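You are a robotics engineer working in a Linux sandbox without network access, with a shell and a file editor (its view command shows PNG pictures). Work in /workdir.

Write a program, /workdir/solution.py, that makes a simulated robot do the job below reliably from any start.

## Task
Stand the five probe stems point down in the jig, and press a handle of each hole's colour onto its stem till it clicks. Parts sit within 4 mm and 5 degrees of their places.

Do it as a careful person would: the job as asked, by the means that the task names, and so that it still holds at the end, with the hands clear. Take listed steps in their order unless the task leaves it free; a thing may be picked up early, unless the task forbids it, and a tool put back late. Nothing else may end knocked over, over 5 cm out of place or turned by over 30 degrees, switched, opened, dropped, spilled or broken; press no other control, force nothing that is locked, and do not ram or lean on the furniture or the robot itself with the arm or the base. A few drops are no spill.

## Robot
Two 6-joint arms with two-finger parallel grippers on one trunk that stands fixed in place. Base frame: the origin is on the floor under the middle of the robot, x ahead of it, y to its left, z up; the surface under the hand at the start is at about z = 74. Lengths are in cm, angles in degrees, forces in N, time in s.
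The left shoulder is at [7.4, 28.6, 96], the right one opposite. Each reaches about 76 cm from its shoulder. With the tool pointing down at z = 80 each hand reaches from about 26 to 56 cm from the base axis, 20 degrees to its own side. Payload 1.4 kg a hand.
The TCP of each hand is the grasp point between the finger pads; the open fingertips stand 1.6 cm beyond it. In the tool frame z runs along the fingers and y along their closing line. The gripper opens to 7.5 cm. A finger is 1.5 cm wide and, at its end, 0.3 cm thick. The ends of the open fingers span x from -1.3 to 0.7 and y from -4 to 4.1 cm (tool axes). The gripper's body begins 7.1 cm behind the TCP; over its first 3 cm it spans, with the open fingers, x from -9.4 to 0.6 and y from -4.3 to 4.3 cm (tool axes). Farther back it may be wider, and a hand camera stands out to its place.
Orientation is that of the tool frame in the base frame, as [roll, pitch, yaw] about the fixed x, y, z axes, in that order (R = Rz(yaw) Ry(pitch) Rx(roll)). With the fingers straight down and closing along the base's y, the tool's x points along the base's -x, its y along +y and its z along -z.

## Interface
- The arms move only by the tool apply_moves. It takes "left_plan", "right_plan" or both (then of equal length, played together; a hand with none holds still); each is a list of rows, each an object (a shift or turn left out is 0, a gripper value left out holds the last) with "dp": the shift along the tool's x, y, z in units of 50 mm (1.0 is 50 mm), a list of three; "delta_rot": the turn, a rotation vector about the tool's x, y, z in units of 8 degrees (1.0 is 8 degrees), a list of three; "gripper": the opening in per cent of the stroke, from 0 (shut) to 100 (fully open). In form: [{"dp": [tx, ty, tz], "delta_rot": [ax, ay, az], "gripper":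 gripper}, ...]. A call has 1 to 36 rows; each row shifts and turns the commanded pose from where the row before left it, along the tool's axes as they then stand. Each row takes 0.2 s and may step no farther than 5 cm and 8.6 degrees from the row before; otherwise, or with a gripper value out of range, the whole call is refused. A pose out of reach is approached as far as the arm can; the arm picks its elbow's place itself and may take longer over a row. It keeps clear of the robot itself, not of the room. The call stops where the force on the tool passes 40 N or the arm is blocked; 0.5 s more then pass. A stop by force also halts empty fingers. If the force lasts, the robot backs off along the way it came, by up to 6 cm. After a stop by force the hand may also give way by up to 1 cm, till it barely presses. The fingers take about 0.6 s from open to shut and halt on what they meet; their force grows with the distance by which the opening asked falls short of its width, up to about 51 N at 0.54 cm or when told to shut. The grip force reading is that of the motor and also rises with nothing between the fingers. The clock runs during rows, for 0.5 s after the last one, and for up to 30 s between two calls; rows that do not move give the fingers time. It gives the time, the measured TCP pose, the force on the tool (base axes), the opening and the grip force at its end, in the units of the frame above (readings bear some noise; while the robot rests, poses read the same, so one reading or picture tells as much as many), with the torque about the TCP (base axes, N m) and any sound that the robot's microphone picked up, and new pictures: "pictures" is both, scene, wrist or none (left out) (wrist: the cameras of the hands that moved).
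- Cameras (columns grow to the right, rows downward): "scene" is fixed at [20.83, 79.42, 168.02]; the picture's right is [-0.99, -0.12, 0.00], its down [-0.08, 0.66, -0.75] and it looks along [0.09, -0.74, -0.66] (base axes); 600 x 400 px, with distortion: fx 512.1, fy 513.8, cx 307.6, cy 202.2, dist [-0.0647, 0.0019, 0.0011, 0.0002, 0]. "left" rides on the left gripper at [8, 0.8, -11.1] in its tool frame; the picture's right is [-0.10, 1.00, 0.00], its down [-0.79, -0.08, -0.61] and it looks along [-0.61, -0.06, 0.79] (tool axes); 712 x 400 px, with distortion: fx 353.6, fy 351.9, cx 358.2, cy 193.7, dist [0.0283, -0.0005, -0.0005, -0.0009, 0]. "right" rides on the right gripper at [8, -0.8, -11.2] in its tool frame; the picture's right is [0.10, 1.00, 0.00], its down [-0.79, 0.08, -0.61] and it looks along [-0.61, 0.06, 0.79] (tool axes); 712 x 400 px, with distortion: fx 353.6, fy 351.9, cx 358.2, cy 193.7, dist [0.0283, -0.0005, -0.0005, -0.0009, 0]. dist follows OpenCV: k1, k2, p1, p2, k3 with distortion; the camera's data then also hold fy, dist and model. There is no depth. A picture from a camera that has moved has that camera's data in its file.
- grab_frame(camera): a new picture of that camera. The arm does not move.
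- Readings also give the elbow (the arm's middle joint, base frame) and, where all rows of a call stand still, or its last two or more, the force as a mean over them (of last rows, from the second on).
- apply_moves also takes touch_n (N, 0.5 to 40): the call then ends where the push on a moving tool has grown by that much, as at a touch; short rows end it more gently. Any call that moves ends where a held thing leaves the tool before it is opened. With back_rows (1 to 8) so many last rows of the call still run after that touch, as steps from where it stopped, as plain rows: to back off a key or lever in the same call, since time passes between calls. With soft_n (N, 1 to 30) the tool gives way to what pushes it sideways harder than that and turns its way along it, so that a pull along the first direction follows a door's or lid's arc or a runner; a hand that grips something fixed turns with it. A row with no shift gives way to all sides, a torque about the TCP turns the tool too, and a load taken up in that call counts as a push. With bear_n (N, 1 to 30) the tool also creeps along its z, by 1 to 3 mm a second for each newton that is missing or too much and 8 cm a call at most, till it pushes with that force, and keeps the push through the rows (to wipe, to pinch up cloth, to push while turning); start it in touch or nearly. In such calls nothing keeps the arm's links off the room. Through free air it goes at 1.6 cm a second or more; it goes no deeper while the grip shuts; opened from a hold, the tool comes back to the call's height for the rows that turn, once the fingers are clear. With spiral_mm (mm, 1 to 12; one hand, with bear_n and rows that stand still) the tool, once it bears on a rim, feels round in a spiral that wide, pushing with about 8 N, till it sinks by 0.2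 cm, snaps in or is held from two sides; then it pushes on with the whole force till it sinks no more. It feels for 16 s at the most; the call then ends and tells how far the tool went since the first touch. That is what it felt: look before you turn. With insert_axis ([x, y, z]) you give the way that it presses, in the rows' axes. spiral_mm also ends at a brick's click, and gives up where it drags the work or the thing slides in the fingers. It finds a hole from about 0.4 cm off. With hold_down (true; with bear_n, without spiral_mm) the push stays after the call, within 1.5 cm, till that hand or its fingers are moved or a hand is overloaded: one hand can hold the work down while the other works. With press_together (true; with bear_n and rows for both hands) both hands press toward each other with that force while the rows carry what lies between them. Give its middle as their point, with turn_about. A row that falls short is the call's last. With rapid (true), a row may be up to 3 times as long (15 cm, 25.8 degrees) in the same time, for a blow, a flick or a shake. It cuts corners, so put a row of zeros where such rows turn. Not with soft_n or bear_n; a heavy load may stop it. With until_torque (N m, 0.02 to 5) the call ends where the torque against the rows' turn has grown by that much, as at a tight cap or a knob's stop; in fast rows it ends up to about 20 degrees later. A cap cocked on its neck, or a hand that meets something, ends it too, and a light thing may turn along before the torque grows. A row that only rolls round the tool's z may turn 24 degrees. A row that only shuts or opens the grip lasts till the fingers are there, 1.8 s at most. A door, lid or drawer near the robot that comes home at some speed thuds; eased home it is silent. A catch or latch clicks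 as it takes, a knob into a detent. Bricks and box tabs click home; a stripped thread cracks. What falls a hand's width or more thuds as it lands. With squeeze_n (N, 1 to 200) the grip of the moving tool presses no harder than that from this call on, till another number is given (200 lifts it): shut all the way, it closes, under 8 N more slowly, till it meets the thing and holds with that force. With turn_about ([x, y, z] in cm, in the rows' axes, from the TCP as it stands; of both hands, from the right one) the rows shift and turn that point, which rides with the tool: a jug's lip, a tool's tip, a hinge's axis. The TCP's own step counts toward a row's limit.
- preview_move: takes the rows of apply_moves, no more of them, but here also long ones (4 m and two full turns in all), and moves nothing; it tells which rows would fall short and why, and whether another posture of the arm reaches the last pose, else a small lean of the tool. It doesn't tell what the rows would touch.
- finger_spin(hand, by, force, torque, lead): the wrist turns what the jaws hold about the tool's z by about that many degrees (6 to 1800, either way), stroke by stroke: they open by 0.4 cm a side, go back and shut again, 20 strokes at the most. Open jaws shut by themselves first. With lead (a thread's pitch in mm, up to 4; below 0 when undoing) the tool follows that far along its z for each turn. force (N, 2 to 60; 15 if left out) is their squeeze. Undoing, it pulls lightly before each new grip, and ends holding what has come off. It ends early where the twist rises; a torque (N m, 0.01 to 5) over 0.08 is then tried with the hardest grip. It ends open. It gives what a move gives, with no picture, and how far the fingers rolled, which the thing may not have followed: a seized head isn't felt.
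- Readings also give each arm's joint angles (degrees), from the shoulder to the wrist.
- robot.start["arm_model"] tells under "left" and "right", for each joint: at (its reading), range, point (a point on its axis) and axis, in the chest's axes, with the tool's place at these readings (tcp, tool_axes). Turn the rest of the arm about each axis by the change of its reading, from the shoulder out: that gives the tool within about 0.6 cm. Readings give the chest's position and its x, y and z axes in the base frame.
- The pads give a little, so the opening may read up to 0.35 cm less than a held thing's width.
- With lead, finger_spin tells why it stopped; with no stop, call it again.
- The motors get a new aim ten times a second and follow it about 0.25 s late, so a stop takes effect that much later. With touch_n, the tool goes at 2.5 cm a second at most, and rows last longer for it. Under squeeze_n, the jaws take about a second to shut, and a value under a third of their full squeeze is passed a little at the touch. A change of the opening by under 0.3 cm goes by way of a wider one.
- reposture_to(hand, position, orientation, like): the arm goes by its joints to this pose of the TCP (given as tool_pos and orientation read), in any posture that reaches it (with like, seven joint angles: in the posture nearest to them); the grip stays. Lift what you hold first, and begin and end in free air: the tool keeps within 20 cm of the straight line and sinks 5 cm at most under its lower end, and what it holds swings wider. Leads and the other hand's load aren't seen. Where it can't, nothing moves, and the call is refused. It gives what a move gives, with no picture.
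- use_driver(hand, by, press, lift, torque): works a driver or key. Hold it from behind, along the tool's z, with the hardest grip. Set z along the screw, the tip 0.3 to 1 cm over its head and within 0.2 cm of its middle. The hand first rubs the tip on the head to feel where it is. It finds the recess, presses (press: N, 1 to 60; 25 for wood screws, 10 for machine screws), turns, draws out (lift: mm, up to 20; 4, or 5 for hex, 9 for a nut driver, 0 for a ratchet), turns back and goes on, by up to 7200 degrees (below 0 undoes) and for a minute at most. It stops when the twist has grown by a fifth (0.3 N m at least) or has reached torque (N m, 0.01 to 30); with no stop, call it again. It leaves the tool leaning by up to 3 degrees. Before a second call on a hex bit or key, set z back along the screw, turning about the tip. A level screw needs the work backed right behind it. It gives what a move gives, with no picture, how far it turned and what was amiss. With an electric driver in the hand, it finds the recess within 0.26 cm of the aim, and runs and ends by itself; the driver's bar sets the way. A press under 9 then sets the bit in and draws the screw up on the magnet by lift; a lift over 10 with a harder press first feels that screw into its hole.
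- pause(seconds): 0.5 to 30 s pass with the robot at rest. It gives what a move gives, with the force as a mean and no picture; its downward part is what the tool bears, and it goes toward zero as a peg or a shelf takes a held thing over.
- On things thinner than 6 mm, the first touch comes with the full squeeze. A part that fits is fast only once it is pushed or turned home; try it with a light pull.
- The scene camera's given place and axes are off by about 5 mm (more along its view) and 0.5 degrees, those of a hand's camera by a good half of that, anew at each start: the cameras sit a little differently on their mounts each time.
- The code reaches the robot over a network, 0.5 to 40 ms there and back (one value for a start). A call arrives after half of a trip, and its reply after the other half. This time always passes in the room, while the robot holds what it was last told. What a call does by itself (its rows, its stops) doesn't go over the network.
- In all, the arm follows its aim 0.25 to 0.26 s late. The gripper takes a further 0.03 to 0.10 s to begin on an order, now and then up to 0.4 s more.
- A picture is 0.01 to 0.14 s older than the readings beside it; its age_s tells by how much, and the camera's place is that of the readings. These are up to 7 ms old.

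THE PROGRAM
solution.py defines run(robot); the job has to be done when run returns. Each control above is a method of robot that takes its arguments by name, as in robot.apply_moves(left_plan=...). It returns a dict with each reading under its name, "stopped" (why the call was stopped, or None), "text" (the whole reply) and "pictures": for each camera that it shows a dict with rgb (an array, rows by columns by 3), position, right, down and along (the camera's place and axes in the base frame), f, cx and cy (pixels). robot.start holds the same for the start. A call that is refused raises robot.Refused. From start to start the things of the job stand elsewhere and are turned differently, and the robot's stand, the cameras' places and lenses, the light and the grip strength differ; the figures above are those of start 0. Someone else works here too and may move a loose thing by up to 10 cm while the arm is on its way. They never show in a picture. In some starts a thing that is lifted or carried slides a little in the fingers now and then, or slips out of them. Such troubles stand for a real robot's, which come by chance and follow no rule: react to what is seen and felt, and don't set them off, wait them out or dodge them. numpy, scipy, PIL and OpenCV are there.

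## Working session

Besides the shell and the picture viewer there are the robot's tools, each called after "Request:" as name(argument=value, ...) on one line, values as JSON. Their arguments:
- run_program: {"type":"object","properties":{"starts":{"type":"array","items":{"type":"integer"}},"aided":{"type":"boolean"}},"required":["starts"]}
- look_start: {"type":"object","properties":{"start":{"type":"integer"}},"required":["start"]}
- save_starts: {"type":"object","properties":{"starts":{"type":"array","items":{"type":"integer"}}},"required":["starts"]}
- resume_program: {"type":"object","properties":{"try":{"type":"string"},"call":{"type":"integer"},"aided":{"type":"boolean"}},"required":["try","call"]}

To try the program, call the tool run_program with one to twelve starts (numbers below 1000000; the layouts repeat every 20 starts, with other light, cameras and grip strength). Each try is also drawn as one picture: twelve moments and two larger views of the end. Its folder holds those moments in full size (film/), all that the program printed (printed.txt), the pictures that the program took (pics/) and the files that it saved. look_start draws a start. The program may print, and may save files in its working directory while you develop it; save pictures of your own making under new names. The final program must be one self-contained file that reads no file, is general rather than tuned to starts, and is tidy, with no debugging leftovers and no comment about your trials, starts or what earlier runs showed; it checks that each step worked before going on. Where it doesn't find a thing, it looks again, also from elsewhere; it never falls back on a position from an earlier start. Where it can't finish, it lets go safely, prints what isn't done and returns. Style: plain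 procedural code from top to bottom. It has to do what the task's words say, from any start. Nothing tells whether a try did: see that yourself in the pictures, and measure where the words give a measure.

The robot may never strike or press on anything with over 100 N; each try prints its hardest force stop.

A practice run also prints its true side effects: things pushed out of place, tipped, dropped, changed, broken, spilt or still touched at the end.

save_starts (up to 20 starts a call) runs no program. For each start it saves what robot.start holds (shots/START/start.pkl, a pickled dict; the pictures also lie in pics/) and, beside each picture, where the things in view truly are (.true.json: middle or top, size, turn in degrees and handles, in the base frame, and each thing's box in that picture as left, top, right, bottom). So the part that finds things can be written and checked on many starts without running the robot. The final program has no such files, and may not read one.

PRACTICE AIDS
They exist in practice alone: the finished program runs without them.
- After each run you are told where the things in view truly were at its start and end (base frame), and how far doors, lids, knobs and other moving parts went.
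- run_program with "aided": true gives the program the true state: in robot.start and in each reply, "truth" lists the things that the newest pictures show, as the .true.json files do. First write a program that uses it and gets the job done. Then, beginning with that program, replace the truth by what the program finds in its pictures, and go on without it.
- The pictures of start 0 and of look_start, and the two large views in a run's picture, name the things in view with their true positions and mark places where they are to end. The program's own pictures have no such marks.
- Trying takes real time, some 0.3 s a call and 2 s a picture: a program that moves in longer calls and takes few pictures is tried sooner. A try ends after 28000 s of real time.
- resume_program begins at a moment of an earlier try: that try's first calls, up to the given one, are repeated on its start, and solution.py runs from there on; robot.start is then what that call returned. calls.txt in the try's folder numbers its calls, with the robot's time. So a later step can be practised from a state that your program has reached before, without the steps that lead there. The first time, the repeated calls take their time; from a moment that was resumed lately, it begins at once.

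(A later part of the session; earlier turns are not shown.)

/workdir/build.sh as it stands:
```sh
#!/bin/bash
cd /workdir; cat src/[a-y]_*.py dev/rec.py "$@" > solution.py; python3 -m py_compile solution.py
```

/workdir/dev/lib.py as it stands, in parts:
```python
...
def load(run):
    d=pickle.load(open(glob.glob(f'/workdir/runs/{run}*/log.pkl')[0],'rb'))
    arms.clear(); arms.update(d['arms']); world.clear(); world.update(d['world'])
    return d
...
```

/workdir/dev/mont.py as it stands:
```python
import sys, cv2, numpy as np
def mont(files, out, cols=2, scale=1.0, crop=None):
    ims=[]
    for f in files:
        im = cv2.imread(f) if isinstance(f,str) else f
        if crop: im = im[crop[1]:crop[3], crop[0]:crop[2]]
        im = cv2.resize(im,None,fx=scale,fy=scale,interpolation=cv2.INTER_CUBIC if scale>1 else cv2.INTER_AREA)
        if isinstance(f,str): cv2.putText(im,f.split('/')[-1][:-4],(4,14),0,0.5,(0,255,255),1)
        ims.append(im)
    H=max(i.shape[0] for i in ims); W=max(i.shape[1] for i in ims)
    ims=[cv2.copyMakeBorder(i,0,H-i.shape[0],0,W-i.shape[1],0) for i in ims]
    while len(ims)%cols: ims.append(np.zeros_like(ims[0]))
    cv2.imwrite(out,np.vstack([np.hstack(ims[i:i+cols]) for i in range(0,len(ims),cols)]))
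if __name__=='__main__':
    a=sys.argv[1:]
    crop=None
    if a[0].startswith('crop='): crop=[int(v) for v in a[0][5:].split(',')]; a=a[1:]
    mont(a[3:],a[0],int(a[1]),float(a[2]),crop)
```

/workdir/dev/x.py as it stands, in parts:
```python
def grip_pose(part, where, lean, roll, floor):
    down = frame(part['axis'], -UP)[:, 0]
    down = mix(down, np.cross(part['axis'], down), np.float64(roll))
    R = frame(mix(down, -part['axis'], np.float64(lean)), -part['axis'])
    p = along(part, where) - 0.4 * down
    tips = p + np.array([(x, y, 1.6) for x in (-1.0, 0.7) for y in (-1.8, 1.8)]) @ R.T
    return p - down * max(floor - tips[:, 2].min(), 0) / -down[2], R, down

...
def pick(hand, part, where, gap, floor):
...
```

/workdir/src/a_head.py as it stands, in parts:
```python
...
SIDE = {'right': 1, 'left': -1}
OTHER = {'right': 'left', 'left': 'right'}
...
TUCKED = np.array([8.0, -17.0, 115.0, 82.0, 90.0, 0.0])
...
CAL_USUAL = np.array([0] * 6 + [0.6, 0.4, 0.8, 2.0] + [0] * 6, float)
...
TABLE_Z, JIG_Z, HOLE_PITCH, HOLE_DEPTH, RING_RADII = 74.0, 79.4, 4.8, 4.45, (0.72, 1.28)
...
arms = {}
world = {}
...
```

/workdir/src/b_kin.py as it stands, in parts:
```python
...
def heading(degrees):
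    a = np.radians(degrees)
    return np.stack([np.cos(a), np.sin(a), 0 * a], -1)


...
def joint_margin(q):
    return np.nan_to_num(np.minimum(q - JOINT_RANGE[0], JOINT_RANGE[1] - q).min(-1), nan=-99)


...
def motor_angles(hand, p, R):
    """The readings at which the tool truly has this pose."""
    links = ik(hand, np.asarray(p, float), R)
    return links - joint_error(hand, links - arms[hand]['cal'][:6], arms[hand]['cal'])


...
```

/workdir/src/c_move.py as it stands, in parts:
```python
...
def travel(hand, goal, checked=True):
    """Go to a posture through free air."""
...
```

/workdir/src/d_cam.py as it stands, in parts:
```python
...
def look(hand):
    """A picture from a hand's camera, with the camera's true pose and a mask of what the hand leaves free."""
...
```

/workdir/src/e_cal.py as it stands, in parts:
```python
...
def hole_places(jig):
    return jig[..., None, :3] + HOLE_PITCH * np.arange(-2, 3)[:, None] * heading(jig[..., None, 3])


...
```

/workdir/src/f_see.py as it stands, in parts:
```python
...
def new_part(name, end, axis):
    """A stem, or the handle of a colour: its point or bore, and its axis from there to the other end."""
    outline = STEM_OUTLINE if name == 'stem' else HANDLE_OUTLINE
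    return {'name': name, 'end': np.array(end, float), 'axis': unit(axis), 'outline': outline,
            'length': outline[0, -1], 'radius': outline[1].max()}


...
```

```bash
cd /workdir && cat src/f_see.py src/g_do.py
```

```text
# ---------------------------------------------------------------- seeing the parts

def new_part(name, end, axis):
    """A stem, or the handle of a colour: its point or bore, and its axis from there to the other end."""
    outline = STEM_OUTLINE if name == 'stem' else HANDLE_OUTLINE
    return {'name': name, 'end': np.array(end, float), 'axis': unit(axis), 'outline': outline,
            'length': outline[0, -1], 'radius': outline[1].max()}


def along(part, distance):
    return part['end'] + np.asarray(distance, float)[..., None] * part['axis']


def likeness(view, name, white, cell):
    """How much each place of a view looks like the part: a stem stands out thinly, a handle has its colour."""
    log = np.log(np.clip(view, 0, 255) + 12)
    if name == 'stem':
        levels = (log * 45).astype(np.uint8)
        off = log - (cv2.medianBlur(levels, int(0.7 / cell) * 2 + 1) + 0.5) / 45
        return np.clip(np.linalg.norm(off, axis=-1) / 0.5, 0, 1), np.clip(-off.max(-1) / 0.9, 0, 1)
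    red, green, blue = np.moveaxis(log, -1, 0)
    value = {'red': (red - np.maximum(green, blue) - 0.5) / 0.5,
             'yellow': np.minimum((green - blue - 0.55) / 0.5, (green - red + 0.55) / 0.2),
             'green': (green - np.maximum(red, blue) - 0.05) / 0.4,
             'blue': np.minimum((blue - red - 0.1) / 0.7, (blue - green + 0.05) / 0.2),
             'black': np.minimum((0.62 - view.max(-1) / white) / 0.3, (0.9 - np.ptp(log, axis=-1)) / 0.5)}[name]
    return np.clip(value, 0, 1),


def slopes(layers, blur):
    smooth = [cv2.GaussianBlur(layer.astype(np.float32), (0, 0), blur) for layer in layers]
    return np.stack([slope for layer in smooth for slope in np.gradient(layer)], -1)


def match(shot, part, slack, slide, swing):
    """Lay the part's outline onto one picture, up to slack across, slide along and swing degrees off the guess.

    Returns the part as it seems to lie, the direction across it, the stretch of it that shows and how well it fits.
    """
    cell, half = 0.04, part['length'] / 2
    middle = along(part, half)
    across = unit(np.cross(part['axis'], middle - shot['at']))
    plane = np.array([part['axis'], across])
    inner = np.ceil(np.array([half + 4 * part['radius'], part['radius'] + 0.3]) / cell).astype(int)
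    search = np.ceil(np.array([slide, slack]) / cell).astype(int) + 1
    outer = inner + search + [10, int((half + 1) * np.radians(swing) / cell) + 20]
    view, seen = sample(shot, middle + plan_grid(np.zeros(3), *(outer * cell), cell)[..., :2] @ plane)
    seen = cv2.erode(seen.astype(np.float32), np.ones((5, 5)))
    found = slopes(likeness(view, part['name'], shot['white'], cell), 1.2) * seen[..., None]

    s, t = np.arange(-inner[0], inner[0] + 1) * cell + half, np.arange(-inner[1], inner[1] + 1) * cell
    discs = np.linspace(0, part['length'], int(part['length'] / cell))
    rays = along(part, discs) - shot['at']
    slant = np.linalg.norm(np.cross(rays, part['axis']), axis=1) / np.maximum(abs(rays @ part['axis']), 0.3)
    widths = np.sqrt(np.maximum(np.interp(discs, *part['outline']) ** 2 - (np.maximum(abs(s[:, None] - discs) - cell, 0) * slant) ** 2, 0))
    pieces = [widths.max(1)] + [widths[:, discs > STEM_LENGTH - TANG_LENGTH].max(1) for _ in range(part['name'] == 'stem')]
    model = slopes([np.clip((w[:, None] - abs(t)) / cell + 0.5, 0, 1) * (w[:, None] > 0) for w in pieces], 1.6)
    model[..., 2:] *= 2

    def turned(image, angle):
        M = cv2.getRotationMatrix2D((float(outer[1]), float(outer[0])), -angle, 1)
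        M[:, 2] -= (outer - inner - search)[::-1]
        return cv2.warpAffine(image, M, tuple(int(n) for n in 2 * (inner + search)[::-1] + 1))

    step = np.degrees(0.07 / half)
    angles = step * np.arange(-int(swing / step) - 1, int(swing / step) + 2)
    energy = (model ** 2).sum(-1)
    score = np.array([cv2.matchTemplate(turned(found, angle), model, cv2.TM_CCORR)
                      - 0.3 * cv2.matchTemplate(turned(seen, angle), energy, cv2.TM_CCORR) for angle in angles])
    a, i, j = np.array(np.unravel_index(np.argmax(score[1:-1, 1:-1, 1:-1]), np.array(score.shape) - 2)) + 1
    angle = angles[a] + step * vertex(*score[a - 1:a + 2, i, j])
    shift = cell * (np.array([i + vertex(*score[a, i - 1:i + 2, j]), j + vertex(*score[a, i, j - 1:j + 2])]) - search)
    plane = np.array([mix(*plane, angle), mix(*plane, angle + 90)])
    shows = turned(seen, angles[a])[i:i + len(s), j:j + len(t)]
    power = (model ** 2 * shows[..., None]).sum(1)
    stretch = s[power[:, 1] > 0.3 * np.median((model[..., 1] ** 2).sum(1))]
    agree = (turned(found, angles[a])[i:i + len(s), j:j + len(t)] * model).sum(1)
    ends = np.average(np.clip(s, 0, part['length']), weights=power[:, ::2].sum(1) + 1e-9)
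    return {'part': new_part(part['name'], middle + (shift - [half, 0]) @ plane, plane[0]), 'across': plane[1],
            'stretch': (stretch[0], stretch[-1]) if len(stretch) else (0, 0), 'ends': ends,
            'end_share': power[:, ::2].sum() / (model[..., ::2] ** 2).sum(), 'share': power.sum() / energy.sum(),
            'end_fit': agree[:, -2].sum() / (power[:, -2].sum() + 0.1 * (model[..., -2] ** 2).sum()),
            'fit': (score[a, i, j] + 0.3 * power.sum()) / (power.sum() + 0.05 * energy.sum())}


def flipped(part):
    return new_part(part['name'], along(part, part['length']), -part['axis'])


def spot(shot, name, z):
    """Parts of one kind that lie at about the height z, from one picture; the best fit comes first."""
    cell = 0.1
    grid = plan_grid(np.r_[shot['at'][:2], z], 36, 36, cell)
    view, seen = sample(shot, grid)
    seen &= (np.linalg.norm(grid - shot['at'], axis=-1) < 1.6 * (shot['at'][2] - z)) & (grid[..., 0] < world['jig'][0] + 10)
    like = (likeness(view, name, shot['white'], cell)[0] * seen).astype(np.float32)
    guesses = []
    if name == 'stem':
        lines = cv2.HoughLinesP((like > 0.6).astype(np.uint8), 1, np.pi / 360, 100, minLineLength=130, maxLineGap=20)
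        for j0, i0, j1, i1 in [] if lines is None else lines.reshape(-1, 4):
            guesses.append(((grid[i0, j0] + grid[i1, j1]) / 2, unit(grid[i1, j1] - grid[i0, j0])))
    else:
        window, axes = plan_grid(np.zeros(3), 4.4, 4.4, cell), heading(np.arange(0.0, 180, 10))
        scores = []
        for axis in axes:
            out = np.maximum(abs(window @ axis) - HANDLE_LENGTH / 2, abs(window @ np.cross(UP, axis)) - HANDLE_RADIUS)
            inside, around = out < -0.1, (out > 0.25) & (out < 0.8)
            scores.append(cv2.filter2D(like, -1, (inside / inside.sum() - around / around.sum()).astype(np.float32)))
        guesses = [(grid[i, j], axes[np.argmax(np.array(scores)[:, i, j])]) for i, j in peaks(np.max(scores, axis=0), 0.5, 31)[:4]]
    found, tried = [], []
    for middle, axis in guesses:
        if not any(np.linalg.norm(np.cross(middle - at, way)) < 0.7 and abs(axis @ way) > 0.99 for at, way in tried):
            tried.append((middle, axis))
            guess = new_part(name, middle, axis)
            guess['end'] = along(guess, -guess['length'] / 2)
            reach = (0.4, 4.5, 2.5) if name == 'stem' else (0.5, 0.8, 9)
            best = max((match(shot, part, *reach) for part in (guess, flipped(guess))), key=lambda m: m['fit'] * m['share'])
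            ends = along(best['part'], [0, guess['length']]) - shot['at']
            ends = shot['at'] + ends * (z - shot['at'][2]) / ends[:, 2:]
            best['part'] = new_part(name, ends.mean(0) - guess['length'] / 2 * unit(ends[1] - ends[0]), ends[1] - ends[0])
            found.append(best)
    return sorted(found, key=lambda m: -m['fit'] * m['share'])


def locate(shots, part, reach, shift, tilt, axes=np.eye(3)):
    """The part's place from several pictures, and the matches that were used.

    reach is how far to search; shift and tilt tell how far the guess may be off along the given axes.
    """
    guess, length = part, part['length']
    for limits in (reach, (0.2, 0.3, np.degrees(0.25 / length))):
        matches = [(shot, match(shot, part, *limits)) for shot in shots]
        matches = [(shot, m) for shot, m in matches if m['fit'] > 0.2 and m['share'] > 0.12]
        rows = [np.r_[way, way] / 2 / spread for way, spread in zip(axes.T, shift)]
        rows += [np.r_[-way, way] / (length * np.radians(spread)) for way, spread in zip(axes.T, tilt)]
        rows.append(np.r_[-part['axis'], part['axis']] / 0.01)
        aims = [0] * 6 + [length * (1 - part['axis'] @ guess['axis']) / 0.01]
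        for shot, m in matches:
            lengthwise = unit(np.cross(m['across'], along(m['part'], m['ends']) - shot['at']))
            for s, way in ((m['stretch'][0], m['across'] / 0.04), (m['stretch'][1], m['across'] / 0.04),
                           (m['ends'], lengthwise * np.sqrt(m['end_share']) / 0.1)):
                rows.append(np.r_[(1 - s / length) * way, s / length * way])
                aims.append(way @ (along(m['part'], s) - along(guess, s)))
        ends = along(guess, [0, length]) + np.linalg.lstsq(np.array(rows), np.array(aims), rcond=None)[0].reshape(2, 3)
        part = new_part(part['name'], ends[0], ends[1] - ends[0])
    return part, [dict(m, hand=shot['hand']) for shot, m in matches]


def carried(part, p, R):
    """A part given in the tool's frame, in the base frame."""
    return dict(part, end=p + R @ part['end'], axis=R @ part['axis'])


def in_tool(part, p, R):
    return dict(part, end=R.T @ (part['end'] - p), axis=R.T @ part['axis'])


def anchor(shot):
    """Shift a picture's camera so that the rings in it lie where the jig's holes are."""
    places = {hole['colour']: hole['at'] for hole in world['holes']}
    off = [at - places[name] for name, at in find_rings(shot, world['jig'], 5, 14) if np.linalg.norm(at - places[name]) < 0.7]
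    if off:
        shot['at'] = shot['at'] - np.median(off, axis=0)
    return shot

# ---------------------------------------------------------------- fitting a held part to its seat

def seat_pose(hand, end, axis, psi):
    """The tool's pose that has the held part's end at this place, along axis, with the fingers heading psi."""
    held = arms[hand]['holds']
    R = frame(axis, heading(np.float64(psi))) @ frame(held['axis'], UP).T
    return end - R @ held['end'], R


def held_part(hand):
    return carried(arms[hand]['holds'], *tool_pose(hand))


def push_in(hand, mouth, axis, psi, depth, most):
    """Lower the held part along axis into the mouth of its seat, pushing with up to most newtons where it sticks.

    Returns how deep it got and whether a click was heard.
    """
    end = arms[hand]['holds']['end']
    force, stuck, touched, deep = 0, False, False, (mouth - held_part(hand)['end']) @ axis
    for _ in range(60):
        step = 0 if stuck else 0.6
        more = min(1.0 + force / 6, most - force) * stuck
        load = lead_for(hand, -more * axis, end) if touched else None
        reply = glide(hand, *seat_pose(hand, mouth - (deep + step) * axis, axis, psi), 0.35, load)
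        gone = (mouth - held_part(hand)['end']) @ axis - deep
        deep, force = deep + gone, force + more
        print('   push', world['n'], 'deep %.2f force %.1f' % (deep, force), 'off', (held_part(hand)['end'] - mouth)[:2], 'tilt', np.degrees(held_part(hand)['axis'] - axis)[:2], 'lead', arms[hand]['aim'] - arms[hand]['q'], 'F', arms[hand]['force'])  #D
        if 'spy' in world: world['spy']()  #D
        if 'click' in reply['text'] or deep >= depth or reply['stopped'] or (stuck and not more and gone < 0.05):
            break
        if stuck:
            force = max(force - 1.5 * max(gone - 0.1, 0), 0)
        stuck = gone < 0.25 and deep > -0.6
        touched = touched or stuck
    return deep, 'click' in reply['text']
```

```bash
cd /workdir && cat dev/rec.py dev/x.py dev/e9.py dev/lib.py dev/sh.py dev/zm.py dev/tr.py
```

```text
import pickle, time, copy
np.set_printoptions(precision=2, suppress=True, linewidth=200)
LOG = []
TRACE = []
class Spy:
    def __init__(self, robot):
        self.robot = robot; self.start = robot.start; self.Refused = robot.Refused
        world['n'] = 0; world['t'] = robot.start.get('t', 0)
        if robot.start.get('truth'): world['truth'] = robot.start['truth']
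    def __getattr__(self, name):
        def call(**kw):
            reply = getattr(self.robot, name)(**kw)
            world['n'] += 1
            if reply.get('truth'): world['truth'] = reply['truth']
            if 't' in reply:
                world['t'] = reply['t']; world['reply'] = reply
                TRACE.append((world['n'], {k: v for k, v in kw.items() if 'plan' not in k}, {k: v for k, v in reply.items() if k not in ('pictures', 'truth')}))
            if reply.get('stopped'): print('   STOP', world['n'], reply['stopped'])
            for line in reply['text'].split('\n'):
                if 'sound' in line.lower() or 'heard' in line or 'click' in line: print('   SOUND', world['n'], line)
            return reply
        return call
_look = look
def look(hand):
    s = _look(hand)
    s['id'] = len(LOG)
    LOG.append(dict(s, rgb=s['rgb'].astype(np.uint8), free=s['free'].astype(np.uint8), truth=world.get('truth'), n=world.get('n'), tool={h: tool_pose(h) for h in SIDE},
                    holds={h: (dict(arms[h]['holds']) if arms[h]['holds'] else None) for h in SIDE}))
    return s
_send = send
AIMS = []; SNAP = {}
def send(hand, *a, **k):
    r = _send(hand, *a, **k)
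    SNAP[world['n']] = copy.deepcopy(dict(arms={h: {k: v for k, v in a.items() if k != 'view'} for h, a in arms.items()}, world={k: v for k, v in world.items() if k not in ('robot', 'reply', 'sightings', 'truth')}))
    AIMS.append((world['n'], hand, arms[hand]['aim'], arms[hand]['q'], r[hand + '_ft_force'], r[hand + '_ft_torque']))
    return r
_begin = begin
def begin(robot):
    return _begin(Spy(robot))
def state():
    return dict(arms=arms, world={k: v for k, v in world.items() if k not in ('robot', 'reply')})
def dump():
    pickle.dump(dict(log=LOG, trace=TRACE, aims=AIMS, snap=SNAP, **state()), open('log.pkl', 'wb'))
def resume(robot, run, n):
    d = pickle.load(open('/workdir/runs/%s/log.pkl' % run, 'rb'))
    k = max(i for i in d['snap'] if i <= n)
    arms.update(d['snap'][k]['arms']); world.update(d['snap'][k]['world']); world['sightings'] = d['world']['sightings']
    world['robot'] = Spy(robot); world['n'] = n
    for h in SIDE: arms[h]['view'] = d['arms'][h]['view']
    return d

def grip_pose(part, where, lean, roll, floor):
    down = frame(part['axis'], -UP)[:, 0]
    down = mix(down, np.cross(part['axis'], down), np.float64(roll))
    R = frame(mix(down, -part['axis'], np.float64(lean)), -part['axis'])
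    p = along(part, where) - 0.4 * down
    tips = p + np.array([(x, y, 1.6) for x in (-1.0, 0.7) for y in (-1.8, 1.8)]) @ R.T
    return p - down * max(floor - tips[:, 2].min(), 0) / -down[2], R, down

def survey(hand, dx, dy, name, z):
    tgt = np.array([world['jig'][0] + dx, world['jig'][1] + dy, 76])
    q, c = viewing_poses(hand, tgt, np.arange(-60, 61, 10), (60, 70, 80), (34,), (0,), aside=20)
    k = np.argmin(abs(c[:, 0]) / 2 + abs(c[:, 1] - 75))
    travel(hand, q[k]); set_gap(hand, 7.5); s = look(hand)
    return s, [m for m in spot(s, name, z) if m['fit'] > 0.42 and m['share'] > 0.9]

def show(tag, hand):
    r = world['reply']; p, R = tool_pose(hand)
    print(tag, 'n', world['n'], 'p', p, 'pitch %.1f' % np.degrees(np.arcsin(-R[2, 2])), 'lead', arms[hand]['aim'] - arms[hand]['q'], 'F', r[hand + '_ft_force'], 'gap', r[hand + '_finger_gap'], r[hand + '_grasp_force'])

def truth(name, near):
    c = [t for t in world.get('truth', []) if t['name'] == name]
    if c:
        t = min(c, key=lambda t: np.linalg.norm(np.array(t['centre']) - near)); print('   truth', {k: t[k] for k in ('centre', 'yaw', 'tilt') if k in t})

def pick(hand, part, where, gap, floor):
    best = max(((joint_margin(motor_angles(hand, np.array([p, p - 7 * d]), R)).min() - abs(b) * 0.7, b) for b in (0, 8, -8, 15, -15) for p, R, d in [grip_pose(part, where, 20, b, floor)]))
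    roll = best[1]; print('roll', best)
    p, R, down = grip_pose(part, where, 20, roll, floor)
    travel(hand, motor_angles(hand, p - 7 * down, R)); set_gap(hand, gap)
    s = look(hand)
    new, ms = locate([s], part, (1.0, 1.0, 5), (1, 1, 0.03), (5, 5, 0.2))
    print('hover', new['end'] - part['end'], [(m['fit'], m['share']) for m in ms]); part = new
    p, R, down = grip_pose(part, where, 20, roll, floor)
    settle(hand, p - 3 * down, R, 0.15)
    s = look(hand)
    new, ms = locate([s], part, (0.5, 0.5, 3), (1, 1, 0.03), (5, 5, 0.2))
    print('low', new['end'] - part['end'], [(m['fit'], m['share']) for m in ms]); part = new
    p, R, down = grip_pose(part, where, 20, roll, floor)
    settle(hand, p, R, 0.15); show('down', hand); print('want', p)
    set_gap(hand, 0); show('shut', hand)
    held = in_tool(part, *tool_pose(hand)); print('held', held['end'], held['axis'])
    arms[hand]['holds'] = held
    look(hand)
    glide(hand, p + 8 * UP, R); show('lifted', hand)
    look(hand)

def place_pose(hand, end, psi, axis=UP):
    held = arms[hand]['holds']
    R = frame(axis, heading(np.float64(psi))) @ frame(held['axis'], np.array([0, 0, 1.0])).T
    return end - R @ held['end'], R

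def observer(hand, target, psi, q_other, dip=30):
    eye = OTHER[hand]
    q, c = viewing_poses(eye, target, psi - SIDE[hand] * np.arange(50, 121, 10), (15, 22, 30, 38, 45), (18, 22, 26, 30), (0, -30, 30), aside=24)
    ok = clearance(eye, q, q_other) > 3
    q, c = q[ok], c[ok]
    k = np.argmin(abs(abs(c[:, 0] - psi) - 90) / 3 + abs(c[:, 1] - dip) / 3 + c[:, 2] + abs(c[:, 3]) / 10)
    print('observer', c[k], q[k])
    return q[k]


def watch(hand, points, psi, q):
    eye = OTHER[hand]
    travel(eye, watching_postures(eye, points, psi - 90 * SIDE[hand], q)[0][0])
def run(robot):
    try:
        resume(robot, '013_start0', 281)
        hole = world['holes'][2]; hole['top'] = 94.9
        s, f = survey('right', -16, 8, hole['colour'], HANDLE_REST_Z)
        hand = 'right'; psi = 20
        pick(hand, f[0]['part'], 3.9, 3.3, 75.0)
        top = hole['at'] + 15.5 * UP
        p, R = seat_pose(hand, top + 1.8 * UP, UP, psi)
        qh = motor_angles(hand, p, R); print(qh, clearance(hand, qh))
        travel(hand, motor_angles(hand, p + 2 * UP, R))
        watch(hand, top + np.arange(-8, 9.1, 1.5)[:, None] * UP, psi, qh)
        stem = new_part('stem', hole['at'] - 4.45 * UP, UP)
        settle(hand, p, R, 0.1, arms[hand]['holds']['end'])
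        for k in range(2):
            shots = [look(hand), look('left')]
            pose = tool_pose(hand)
            stem, ms = locate(shots, stem, (0.6, 0.5, 3), (0.3, 0.3, 0.2), (2, 2, 2))
            print('stem top', along(stem, STEM_LENGTH) - hole['at'], stem['axis'], [(m['hand'], m['fit'], m['share']) for m in ms])
            part, ms = locate(shots, carried(arms[hand]['holds'], *pose), (0.6, 0.6, 6), (0.3, 0.3, 0.3), (5, 2, 5), pose[1])
            arms[hand]['holds'] = in_tool(part, *pose)
            top = along(stem, STEM_LENGTH)
            print('seen', part['end'] - top, part['axis'], 'held', arms[hand]['holds']['end'], arms[hand]['holds']['axis'], [(m['hand'], m['fit'], m['share']) for m in ms])
            truth('probe stem', along(stem, 10)); truth(hole['colour'] + ' handle', top)
            settle(hand, *seat_pose(hand, top + 1.5 * UP, UP, psi), 0.08, arms[hand]['holds']['end'])
        world['top'] = top
        print('HOVER at call', world['n'])
        def spy():
            look('left'); truth(hole['colour'] + ' handle', top)
        world['spy'] = spy
        print(push_in(hand, top, UP, psi, 5, 25))
        del world['spy']
        print(world['reply']['text'])
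        relax(hand); spy()
        set_gap(hand, 3.0); arms[hand]['holds'] = None; spy()
    finally:
        world.pop('spy', 0)
        dump()
import glob, pickle, sys
import numpy as np, cv2
for f in sorted(glob.glob('/workdir/src/[a-y]_*.py')):
    exec(compile(open(f).read(), f, 'exec'), globals())
np.set_printoptions(precision=2, suppress=True, linewidth=200)
sys.path.insert(0,'/workdir/dev')
from mont import mont
def load(run):
    d=pickle.load(open(glob.glob(f'/workdir/runs/{run}*/log.pkl')[0],'rb'))
    arms.clear(); arms.update(d['arms']); world.clear(); world.update(d['world'])
    return d
def shot_of(s, recal=False):
    s=dict(s, rgb=s['rgb'].astype(np.float32), free=s['free'].astype(np.float32))
    if recal: s['at'],s['axes']=camera_pose(s,arms[s['hand']]['cal'])
    return s
def bgr(s, mask=False):
    im=np.clip(s['rgb'],0,255).astype(np.uint8)[...,::-1].copy()
    if mask:
        c,_=cv2.findContours((s['free']>0).astype(np.uint8),cv2.RETR_LIST,cv2.CHAIN_APPROX_NONE); cv2.drawContours(im,c,-1,(255,0,255),1)
    return im
def dot(im,uv,col=(0,0,255),r=2,k=1):
    for u in np.reshape(uv,(-1,2)): cv2.circle(im,tuple(int(round(((a+0.5)*k-0.5)*16)) for a in u),int(r*16),col,1,cv2.LINE_AA,4)
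def label(im,t): cv2.putText(im,str(t),(4,14),0,0.5,(0,255,255),1); return im
_shot_of=shot_of
def shot_of(s,recal=False):
    s=_shot_of(s,recal)
    if 'white' not in s: s['white']=np.percentile(s['rgb'].max(-1)[s['free']>0],80)
    return s
def draw(im,s,part,col=(0,255,0),k=1,off=(0,0)):
    ss=np.r_[part['outline'][0]]; r=part['outline'][1]
    w=unit(np.cross(part['axis'],part['end']-s['at']))
    P=np.vstack([along(part,ss)+r[:,None]*w,(along(part,ss)-r[:,None]*w)[::-1]])
    uv=((project(s,P)-off+0.5)*k-0.5)*16
    cv2.polylines(im,[uv.round().astype(np.int32)],True,col,1,cv2.LINE_AA,4)
    dot(im,project(s,part['end'])-off,col,3,k)
def jac(hand,q):
    p,R=fk(hand,q); P,RR=fk(hand,q+1e-3*np.eye(6))
    return np.vstack([((P-p)/100).T/np.radians(1e-3), turn_vector(RR@R.T).T/1e-3])
from lib import *
# usage: sh.py run cols scale ids...
d=load(sys.argv[1]); ims=[]
for i in sys.argv[4:]:
    s=shot_of(d['log'][int(i)]); im=bgr(s,True)
    for h in SIDE:
        if s['holds'][h]: draw(im,s,carried(s['holds'][h],*s['tool'][h]))
    ims.append(label(im,f"{s['id']} {s['hand']} n{s['n']}"))
mont(ims,'/workdir/v/a.png',int(sys.argv[2]),float(sys.argv[3]))
from lib import *
# usage: zm.py run cols k w h  id:x:y ...
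d=load(sys.argv[1]); ims=[]; k=int(sys.argv[3]); w,h=int(sys.argv[4]),int(sys.argv[5])
for a in sys.argv[6:]:
    i,x,y=map(int,a.split(':')); s=shot_of(d['log'][i]); im=cv2.copyMakeBorder(bgr(s),200,200,200,200,0)
    ims.append(label(cv2.resize(im[y+200-h//2:y+200+h//2,x+200-w//2:x+200+w//2],None,fx=k,fy=k,interpolation=cv2.INTER_CUBIC),i))
mont(ims,'/workdir/v/a.png',int(sys.argv[2]),1)
from lib import *
d=load(sys.argv[1]); a,b=int(sys.argv[2]),int(sys.argv[3]); h=sys.argv[4]
for n,kw,r in d['trace']:
    if a<=n<=b: print(n,r['t'],kw,r[h+'_tool_pos'],r[h+'_orientation'],np.delete(r[h+'_joint angles'],2),'F',r[h+'_ft_force'],'T',r[h+'_ft_torque'],r[h+'_finger_gap'],r['stopped'])
```

```bash
cd /workdir && ls runs/014_start0 runs/014_start0/pics | head -30; sed 's/np.float32//g' runs/014_start0/printed.txt | cut -c1-250 | tail -30; cd dev && python3 sh.py 014 1 1.3 0
```

```text
runs/014_start0:
calls.txt
film
film.png
log.pkl
pics
printed.txt
solution.py

runs/014_start0/pics:
322_right.json
322_right.png
Traceback (most recent call last):
  File "solution.py", line 906, in run
    pick(hand, f[0]['part'], 3.9, 3.3, 75.0)
               ~^^^
IndexError: list index out of range
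```

View /workdir/v/a.png

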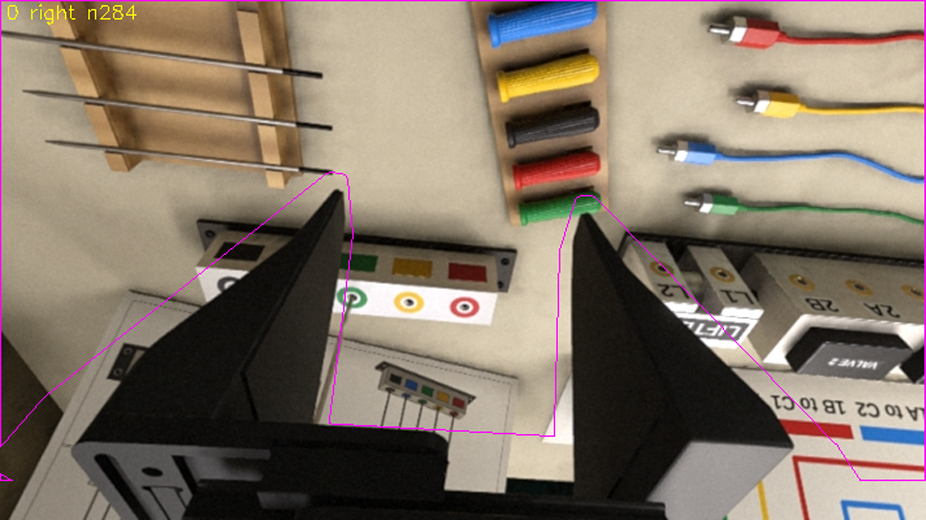

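```bash
cd /workdir && sed -i "s/survey('right', -16, 8,/survey('right', -11, 12,/" dev/e9.py && ./build.sh dev/x.py dev/e9.py
```

```text
(no output)
```

Request:
resume_program(try="013_start0", call=281, aided=true)

```text
start 0: the program crashed; ended at 382 s after 29 calls; force stops 0; side effects: pg green is still touched; picture: runs/015_start0/film.png
truly, at the start (base frame, cm): probe stem middle [23.5, -21.4, 76.6], turned 90.0 degrees; probe stem middle [27.1, -21.6, 76.6], turned 90.0 degrees; probe stem middle [30.7, -21.8, 76.6], turned 90.0 degrees; probe stem middle [34.3, -21.4, 76.6], turned 90.0 degrees; probe stem middle [37.9, -21.6, 76.6], turned 90.0 degrees; red handle middle [36.0, 5.2, 75.7], turned 102.0 degrees; yellow handle middle [29.2, 2.9, 75.7], turned 102.0 degrees; green handle middle [39.4, 6.4, 75.7], turned 102.0 degrees; blue handle middle [25.8, 1.8, 75.7], turned 102.0 degrees; black handle middle [32.6, 4.1, 75.7], turned 102.0 degrees; handle board middle [32.6, 4.1, 74.5], turned -71.0 degrees; red hose plug middle [25.2, 14.9, 74.7], turned 90.0 degrees; blue hose plug middle [33.8, 14.9, 74.7], turned 90.0 degrees; stem rest middle [30.7, -21.6, 75.4], turned -90.0 degrees; yellow hose plug middle [29.5, 18.9, 74.7], turned 90.0 degrees; green hose plug middle [38.1, 18.9, 74.7], turned 90.0 degrees
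truly, at the end (base frame, cm): probe stem middle [47.9, -10.0, 84.9], turned -153.0 degrees; red handle middle [35.9, 5.1, 75.7], turned 103.0 degrees; yellow handle middle [29.2, 2.8, 75.7], turned 102.0 degrees; green handle middle [39.5, 6.2, 75.7], turned 58.0 degrees; blue handle middle [25.7, 1.7, 75.7], turned 102.0 degrees; black handle middle [32.6, 4.0, 75.7], turned 102.0 degrees; handle board middle [32.6, 4.0, 74.5], turned -72.0 degrees; blue hose plug middle [33.8, 14.9, 74.7], turned 90.0 degrees; green hose plug middle [38.1, 18.9, 74.7], turned 90.0 degrees; yellow hose plug middle [29.5, 18.9, 74.7], turned 90.0 degrees; red hose plug middle [25.2, 14.9, 74.7], turned 90.0 degrees; stem rest middle [30.6, -21.6, 75.4], turned -90.0 degrees; leaflet middle [69.1, -14.6, 87.3], turned -103.0 degrees; hose chart middle [68.9, 35.0, 87.3], turned -90.0 degrees
roll (np.float64(-0.4079626488384207), -15)
hover [-0.02 -0.18 -0.  ] [(np.float32(0.8456764), np.float32(1.0))]
low [0.04 0.03 0.  ] [(np.float32(0.9021841), np.float32(0.99999976))]
down n 308 p [38.6   6.57 77.37] pitch 65.3 lead [-0.29 -0.99 -1.42  0.56 -0.26 -0.19] F [3.0, 5.0, -2.0] gap 3.26 0.0
want [38.48  6.45 77.25]
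shut n 309 p [38.57  6.51 77.31] pitch 65.3 lead [-0.24 -0.71 -1.96  0.99 -0.27 -0.11] F [1.8, 4.0, -0.1] gap 1.63 50.8
held [3.14 0.11 2.87] [-0.94  0.   -0.34]
Traceback (most recent call last):
  File "solution.py", line 906, in run
    pick(hand, f[0]['part'], 3.9, 3.3, 75.0)
    ~~~~^^^^^^^^^^^^^^^^^^^^^^^^^^^^^^^^^^^^
  File "solution.py", line 879, in pick
    glide(hand, p + 8 * UP, R); show('lifted', hand)
    ~~~~~^^^^^^^^^^^^^^^^^^^^^
  File "solution.py", line 283, in glide
    raise Stuck('a pose is out of reach of the %s arm' % hand)
<run_path>.Stuck: a pose is out of reach of the right arm
```

```bash
cd /workdir && python3 - <<'E'
s=open('dev/e9.py').read()
s=s.replace("hand = 'right'; psi = 20","travel('right', TUCKED); hand = 'left'; psi = -20")
s=s.replace("look('left')","look(OTHER[hand])")
open('dev/e9.py','w').write(s)
E
./build.sh dev/x.py dev/e9.py
```

```text
(no output)
```

Request:
resume_program(try="013_start0", call=281, aided=true)

```text
start 0: the program crashed; ended at 367 s after 10 calls; force stops 0; side effects: none; picture: runs/016_start0/film.png
truly, at the start (base frame, cm): probe stem middle [23.5, -21.4, 76.6], turned 90.0 degrees; probe stem middle [27.1, -21.6, 76.6], turned 90.0 degrees; probe stem middle [30.7, -21.8, 76.6], turned 90.0 degrees; probe stem middle [34.3, -21.4, 76.6], turned 90.0 degrees; probe stem middle [37.9, -21.6, 76.6], turned 90.0 degrees; red handle middle [36.0, 5.2, 75.7], turned 102.0 degrees; yellow handle middle [29.2, 2.9, 75.7], turned 102.0 degrees; green handle middle [39.4, 6.4, 75.7], turned 102.0 degrees; blue handle middle [25.8, 1.8, 75.7], turned 102.0 degrees; black handle middle [32.6, 4.1, 75.7], turned 102.0 degrees; handle board middle [32.6, 4.1, 74.5], turned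 -71.0 degrees; red hose plug middle [25.2, 14.9, 74.7], turned 90.0 degrees; blue hose plug middle [33.8, 14.9, 74.7], turned 90.0 degrees; stem rest middle [30.7, -21.6, 75.4], turned -90.0 degrees; yellow hose plug middle [29.5, 18.9, 74.7], turned 90.0 degrees; green hose plug middle [38.1, 18.9, 74.7], turned 90.0 degrees
truly, at the end (base frame, cm): probe stem middle [23.4, -21.4, 76.6], turned 32.0 degrees; probe stem middle [47.9, -10.0, 84.9], turned -153.0 degrees; probe stem middle [30.6, -21.8, 76.6], turned 22.0 degrees; probe stem middle [34.2, -21.4, 76.6], turned 24.0 degrees; probe stem middle [37.8, -21.6, 76.6], turned 23.0 degrees; red handle middle [36.0, 5.2, 75.7], turned 102.0 degrees; yellow handle middle [29.2, 2.9, 75.7], turned 102.0 degrees; green handle middle [39.4, 6.4, 75.7], turned 102.0 degrees; blue handle middle [25.8, 1.8, 75.7], turned 102.0 degrees; black handle middle [32.6, 4.1, 75.7], turned 102.0 degrees; handle board middle [32.6, 4.1, 74.5], turned -71.0 degrees; blue hose plug middle [33.8, 14.9, 74.7], turned 90.0 degrees; green hose plug middle [38.1, 18.9, 74.7], turned 90.0 degrees; yellow hose plug middle [29.5, 18.9, 74.7], turned 90.0 degrees; red hose plug middle [25.2, 14.9, 74.7], turned 90.0 degrees; stem rest middle [30.6, -21.6, 75.4], turned -90.0 degrees
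roll (np.float64(-15.644153868969198), 0)
Traceback (most recent call last):
  File "solution.py", line 906, in run
    pick(hand, f[0]['part'], 3.9, 3.3, 75.0)
    ~~~~^^^^^^^^^^^^^^^^^^^^^^^^^^^^^^^^^^^^
  File "solution.py", line 864, in pick
    travel(hand, motor_angles(hand, p - 7 * down, R)); set_gap(hand, gap)
    ~~~~~~^^^^^^^^^^^^^^^^^^^^^^^^^^^^^^^^^^^^^^^^^^^
  File "solution.py", line 260, in travel
    raise Stuck('the %s arm does not get where it is sent' % hand)
<run_path>.Stuck: the left arm does not get where it is sent
```

```bash
cd /workdir/dev && python3 - <<'E'
import pickle
d=pickle.load(open('lay.pkl','rb'))
print(type(d), len(d))
k=list(d)[0] if isinstance(d,dict) else 0
print(d[k])
E
```

```text
<class 'dict'> 20
{'jig': [('scene', array([47.7, -9.6]), 90), ('left', array([ 47.3, -10.3]), 89), ('right', array([54.6,  9.6]), -118)], 'things': [{'name': 'probe stem', 'centre': [23.5, -21.4, 76.6], 'size': [0.4, 0.4, 19.9], 'yaw': 90.0, 'tilt': 90, 'foot_top_z': [76.4, 76.8]}, {'name': 'probe stem', 'centre': [27.1, -21.6, 76.6], 'size': [0.4, 0.4, 19.9], 'yaw': 90.0, 'tilt': 90, 'foot_top_z': [76.4, 76.8], 'box': [296, 2, 509, 30]}, {'name': 'probe stem', 'centre': [30.7, -21.8, 76.6], 'size': [0.4, 0.4, 19.9], 'yaw': 90.0, 'tilt': 90, 'foot_top_z': [76.4, 76.8], 'box': [294, 44, 494, 68]}, {'name': 'probe stem', 'centre': [34.3, -21.4, 76.6], 'size': [0.4, 0.4, 19.9], 'yaw': 90.0, 'tilt': 90, 'foot_top_z': [76.4, 76.8], 'box': [298, 82, 486, 103]}, {'name': 'probe stem', 'centre': [37.9, -21.6, 76.6], 'size': [0.4, 0.4, 19.9], 'yaw': 90.0, 'tilt': 90, 'foot_top_z': [76.4, 76.8], 'box': [296, 114, 474, 133]}, {'name': 'red handle', 'centre': [36.0, 5.2, 75.7], 'size': [1.8, 1.8, 6.6], 'yaw': 102.0, 'tilt': 90, 'foot_top_z': [74.8, 76.6], 'box':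 [584, 110, 656, 139]}, {'name': 'yellow handle', 'centre': [29.2, 2.9, 75.7], 'size': [1.8, 1.8, 6.6], 'yaw': 102.0, 'tilt': 90, 'foot_top_z': [74.8, 76.6], 'box': [595, 44, 677, 79]}, {'name': 'green handle', 'centre': [39.4, 6.4, 75.7], 'size': [1.8, 1.8, 6.6], 'yaw': 102.0, 'tilt': 90, 'foot_top_z': [74.8, 76.6], 'box': [580, 139, 648, 164]}, {'name': 'blue handle', 'centre': [25.8, 1.8, 75.7], 'size': [1.8, 1.8, 6.6], 'yaw': 102.0, 'tilt': 90, 'foot_top_z': [74.8, 76.6], 'box': [602, 4, 689, 43]}, {'name': 'black handle', 'centre': [32.6, 4.1, 75.7], 'size': [1.8, 1.8, 6.6], 'yaw': 102.0, 'tilt': 90, 'foot_top_z': [74.8, 76.6], 'box': [590, 80, 665, 110]}, {'name': 'handle board', 'centre': [32.6, 4.1, 74.5], 'size': [8.4, 18.0, 1.1], 'yaw': -71.0, 'tilt': 0, 'foot_top_z': [74.0, 75.1], 'box': [568, -12, 693, 166]}, {'name': 'red hose plug', 'centre': [25.2, 14.9, 74.7], 'size': [1.5, 1.7, 4.3], 'yaw': 90.0, 'tilt': 90, 'foot_top_z': [74.0, 75.5]}, {'name': 'blue hose plug', 'centre': [33.8, 14.9, 74.7], 'size': [1.5, 1.7, 4.3], 'yaw': 90.0, 'tilt': 90, 'foot_top_z': [74.0, 75.5], 'box': [687, 102, 735, 118]}, {'name': 'stem rest', 'centre': [30.7, -21.6, 75.4], 'size': [14.0, 18.0, 2.8], 'yaw': -90.0, 'tilt': 0, 'foot_top_z': [74.0, 76.7], 'box': [323, -15, 482, 143]}, {'name': 'yellow hose plug', 'centre': [29.5, 18.9, 74.7], 'size': [1.5, 1.7, 4.3], 'yaw': 90.0, 'tilt': 90, 'foot_top_z': [74.0, 75.5]}, {'name': 'green hose plug', 'centre': [38.1, 18.9, 74.7], 'size': [1.5, 1.7, 4.3], 'yaw': 90.0, 'tilt': 90, 'foot_top_z': [74.0, 75.5], 'box': [695, 139, 740, 153]}]}
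```

```bash
cd /workdir/dev && cat > t12.py <<'E'
from lib import *
exec(open('x.py').read())
load('013')
L=pickle.load(open('lay.pkl','rb'))
for a in arms.values(): a['cal']=CAL_USUAL.copy(); a['holds']=None; a['gap']=3.3; a['q']=TUCKED
for k,l in L.items():
    jig=l['jig'][0][1]; world['jig']=np.r_[jig,JIG_Z,90]
    for h,at in zip(world['holes'],hole_places(world['jig'])): h.update(at=at,top=None)
    out=[]
    for t in l['things']:
        if t['name'].endswith(' handle') and t['name'].split()[0] in('blue','black','green'):
            ax=heading(np.float64(t['yaw'])); ax=ax*np.sign(ax[1])
            part=new_part('red',np.array(t['centre'])-3.3*ax,ax)
            res=[]
            for hand in SIDE:
                r=[]
                for lean in (0,10,20,30,45):
                    best=-99
                    for roll in (0,10,-10,20,-20):
                        p,R,d=grip_pose(part,3.9,lean,roll,75)
                        q=motor_angles(hand,np.array([p,p-5*d]),R)
                        m=joint_margin(q).min()
                        best=max(best,m)
                    r.append('%3d'%best)
                res.append(hand[0]+' '+' '.join(r))
            out.append('%s (%4.1f %5.1f %3d) '%(t['name'][:4],*t['centre'][:2],t['yaw'])+' '.join(res))
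    print(k,jig); print('\n'.join('   '+o for o in out))
E
python3 t12.py
```

```text
0 [47.7 -9.6]
   gree (39.4   6.4 102) r  45  30   4 -99 -99 l  -6  -5  -4  -4  -7
   blue (25.8   1.8 102) r  56  43  29  14 -11 l -23 -23 -24 -26 -29
   blac (32.6   4.1 102) r  53  40  25   7 -99 l -14 -13 -12 -14 -16
1 [ 47.5 -10.6]
   gree (40.4   3.7  76) r  31   1 -99 -99 -99 l  12  15  18  21  24
   blue (26.1   5.7  76) r  35  17  -5 -99 -99 l   5   9  12  15  19
   blac (33.2   4.7  76) r  35  16 -99 -99 -99 l  10  13  16  19  22
2 [53.1 -5.4]
   gree (44.5  -2.4  80) r  44  27  -3 -99 -99 l   3   7   9  10  11
   blue (30.1  -1.4  80) r  49  33  18   1 -99 l  -1   0   1   2   0
   blac (37.3  -1.9  80) r  48  32  15  -6 -99 l   0   5   6   7   6
3 [ 53.8 -19.6]
   gree (43.8   4.1  91) r  34  11 -99 -99 -99 l   0   5   6   7   6
   blue (29.6   2.1  91) r  50  35  19   1 -99 l  -8  -7  -6  -6  -9
   blac (36.7   3.1  91) r  47  32  13 -99 -99 l  -2   0   1   1   0
4 [52.7 -4.5]
   gree (45.6   8.5  81) r -99 -99 -99 -99 -99 l  14  18  21  24  28
   blue (31.2   9.3  81) r  30  -1 -99 -99 -99 l  10  14  17  20  25
   blac (38.4   8.9  81) r  15 -99 -99 -99 -99 l  12  16  19  23  27
5 [47.9  0.2]
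   gree (40.4   7.5  78) r  13 -99 -99 -99 -99 l  14  18  21  24  29
   blue (26.0   9.0  78) r  29   7 -99 -99 -99 l   8  12  16  19  25
   blac (33.2   8.2  78) r  29  -6 -99 -99 -99 l  12  16  19  22  27
6 [ 52.9 -10.9]
   gree (43.7   1.8  95) r  46  30   6 -99 -99 l  -6  -1   0  -1  -2
   blue (29.6  -1.0  95) r  56  43  29  14 -10 l -16 -15 -15 -17 -19
   blac (36.6   0.4  95) r  54  40  25   8 -99 l  -8  -7  -7  -8 -10
7 [52.6 -8. ]
   gree (45.2  -2.3  65) r  30  -1 -99 -99 -99 l  19  22  25  28  32
   blue (31.5   2.2  65) r  33  15 -10 -99 -99 l  14  18  21  25  30
   blac (38.3  -0.1  65) r  34  14 -99 -99 -99 l  16  20  23  26  31
8 [53.3  5.8]
   gree (44.2  20.0  81) r -99 -99 -99 -99 -99 l  29  34  39  44  42
   blue (29.9  20.5  81) r -99 -99 -99 -99 -99 l  26  32  37  40  42
   blac (37.0  20.2  81) r -99 -99 -99 -99 -99 l  28  33  39  45  42
9 [53.  -4.3]
   gree (45.4   4.6  65) r -99 -99 -99 -99 -99 l  26  29  33  37  41
   blue (31.8   9.3  65) r   8 -99 -99 -99 -99 l  23  27  33  38  44
   blac (38.6   7.0  65) r   0 -99 -99 -99 -99 l  25  29  33  38  41
10 [ 54.  -11.4]
   gree (44.7  -3.7  78) r  44  28   3 -99 -99 l   4   6   9  11  11
   blue (30.4  -2.2  78) r  48  33  18   2 -99 l   0   1   2   3   2
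   blac (37.5  -3.0  78) r  48  33  16  -4 -99 l   1   5   7   8   8Traceback (most recent call last):
  File "/workdir/dev/t12.py", line 7, in <module>
    jig=l['jig'][0][1]; world['jig']=np.r_[jig,JIG_Z,90]
        ~~~~~~~~^^^
IndexError: list index out of range
```

```bash
cd /workdir && python3 - <<'E'
s=open('dev/e9.py').read()
s=s.replace("travel('right', TUCKED); hand = 'left'; psi = -20","hand = 'right'; psi = 20")
s=s.replace("3.3, 75.0)","3.3, 75.0, 10)")
open('dev/e9.py','w').write(s)
s=open('dev/x.py').read()
s=s.replace("def pick(hand, part, where, gap, floor):","def pick(hand, part, where, gap, floor, lean=20):").replace("where, 20,","where, lean,")
open('dev/x.py','w').write(s)
E
./build.sh dev/x.py dev/e9.py
```

```text
(no output)
```

Request:
resume_program(try="013_start0", call=281, aided=true)

```text
start 0: the program crashed; ended at 428 s after 78 calls; force stops 0; side effects: none; picture: runs/017_start0/film.png
truly, at the start (base frame, cm): probe stem middle [23.5, -21.4, 76.6], turned 90.0 degrees; probe stem middle [27.1, -21.6, 76.6], turned 90.0 degrees; probe stem middle [30.7, -21.8, 76.6], turned 90.0 degrees; probe stem middle [34.3, -21.4, 76.6], turned 90.0 degrees; probe stem middle [37.9, -21.6, 76.6], turned 90.0 degrees; red handle middle [36.0, 5.2, 75.7], turned 102.0 degrees; yellow handle middle [29.2, 2.9, 75.7], turned 102.0 degrees; green handle middle [39.4, 6.4, 75.7], turned 102.0 degrees; blue handle middle [25.8, 1.8, 75.7], turned 102.0 degrees; black handle middle [32.6, 4.1, 75.7], turned 102.0 degrees; handle board middle [32.6, 4.1, 74.5], turned -71.0 degrees; red hose plug middle [25.2, 14.9, 74.7], turned 90.0 degrees; blue hose plug middle [33.8, 14.9, 74.7], turned 90.0 degrees; stem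 rest middle [30.7, -21.6, 75.4], turned -90.0 degrees; yellow hose plug middle [29.5, 18.9, 74.7], turned 90.0 degrees; green hose plug middle [38.1, 18.9, 74.7], turned 90.0 degrees
truly, at the end (base frame, cm): probe stem middle [47.9, -10.0, 84.9], turned -153.0 degrees; red handle middle [36.6, 5.2, 75.7], turned 101.0 degrees; yellow handle middle [29.8, 2.9, 75.7], turned 102.0 degrees; green handle middle [40.2, 6.3, 75.7], turned 103.0 degrees; blue handle middle [26.4, 1.8, 75.7], turned 102.0 degrees; black handle middle [33.2, 4.1, 75.7], turned 102.0 degrees; leaflet middle [69.1, -14.6, 87.3], turned -103.0 degrees; stem rest middle [30.6, -21.6, 75.4], turned -90.0 degrees; handle board middle [33.2, 4.1, 74.5], turned -72.0 degrees; blue hose plug middle [33.8, 14.9, 74.7], turned 90.0 degrees; green hose plug middle [38.1, 18.9, 74.7], turned 90.0 degrees; yellow hose plug middle [29.5, 18.9, 74.7], turned 90.0 degrees; red hose plug middle [25.2, 14.9, 74.7], turned 90.0 degrees; hose chart middle [68.9, 35.0, 87.3], turned -90.0 degrees
   push 346 deep 2.38 force 0.0 off [-0.23  0.14] tilt [ 0.28 -0.01] lead [-0.17  1.01  0.19 -0.89 -0.03  0.01] F [0.1 1.8 3.7]
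   truth {'centre': [40.2, 6.3, 75.7], 'yaw': 103.0, 'tilt': 90}
   push 348 deep 3.26 force 0.0 off [-0.19  0.08] tilt [0.45 0.12] lead [-0.49  0.93  0.33 -1.11  0.33 -0.06] F [0.3 1.4 3.7]
   truth {'centre': [40.2, 6.3, 75.7], 'yaw': 103.0, 'tilt': 90}
   push 350 deep 3.90 force 0.0 off [ 0.01 -0.04] tilt [0.26 0.01] lead [-0.27  1.    0.64 -1.56  0.73 -0.13] F [-0.4  1.8  3.8]
   truth {'centre': [40.2, 6.3, 75.7], 'yaw': 103.0, 'tilt': 90}
   push 352 deep 4.50 force 0.0 off [ 0.05 -0.13] tilt [-0.04 -0.04] lead [ 0.1   1.    0.59 -1.46  0.28 -0.18] F [ 1.2 -0.9  4. ]
   truth {'centre': [40.2, 6.3, 75.7], 'yaw': 103.0, 'tilt': 90}
   push 354 deep 5.24 force 0.0 off [ 0.04 -0.08] tilt [0.04 0.01] lead [ 0.09  0.65  0.55 -1.1  -0.49 -0.24] F [-0.1  0.   4.2]
   truth {'centre': [40.2, 6.3, 75.7], 'yaw': 103.0, 'tilt': 90}
(np.float64(5.244208260965024), False)
t: 425.9
left_tool_pos: [49.75, -2.06, 99.54]
left_orientation: [-124.5, -20.0, -164.3]
left_ft_force: [-6.3, 2.4, -1.3]
left_ft_torque: [0.06, -0.01, 0.02]
left_finger_gap: 7.51
left_grasp_force: 0.0
left_joint angles: [19.7, 46.2, 0.0, 60.0, 42.9, 38.4, 61.2]
left_elbow: [25.8, 22.9, 114.31]
right_tool_pos: [45.55, -11.2, 94.01]
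right_orientation: [173.8, 81.7, -166.3]
right_ft_force: [-0.1, 0.0, 4.2]
right_ft_torque: [0.01, 0.13, -0.05]
right_finger_gap: 0.0
right_grasp_force: 39.4
right_joint angles: [28.4, 8.2, 0.0, 149.1, -59.0, 98.3, 2.1]
right_elbow: [11.1, -27.3, 122.1]
right joints allow a turn about the tool's z of: [110.0, -120.0]
chest position: [-0.01, 0.01, 95.99]
chest axes: [[1.0, 0.0, 0.0], [0.0, 1.0, 0.0], [0.0, 0.0, 1.0]]
   truth {'centre': [40.2, 6.3, 75.7], 'yaw': 103.0, 'tilt': 90}
   truth {'centre': [40.2, 6.3, 75.7], 'yaw': 103.0, 'tilt': 90}
Traceback (most recent call last):
  File "solution.py", line 937, in run
    dump()
    ~~~~^^
  File "solution.py", line 827, in dump
    pickle.dump(dict(log=LOG, trace=TRACE, aims=AIMS, snap=SNAP, **state()), open('log.pkl', 'wb'))
    ~~~~~~~~~~~^^^^^^^^^^^^^^^^^^^^^^^^^^^^^^^^^^^^^^^^^^^^^^^^^^^^^^^^^^^^^^^^^^^^^^^^^^^^^^^^^^^^
AttributeError: Can't get local object 'run.<locals>.spy'
```

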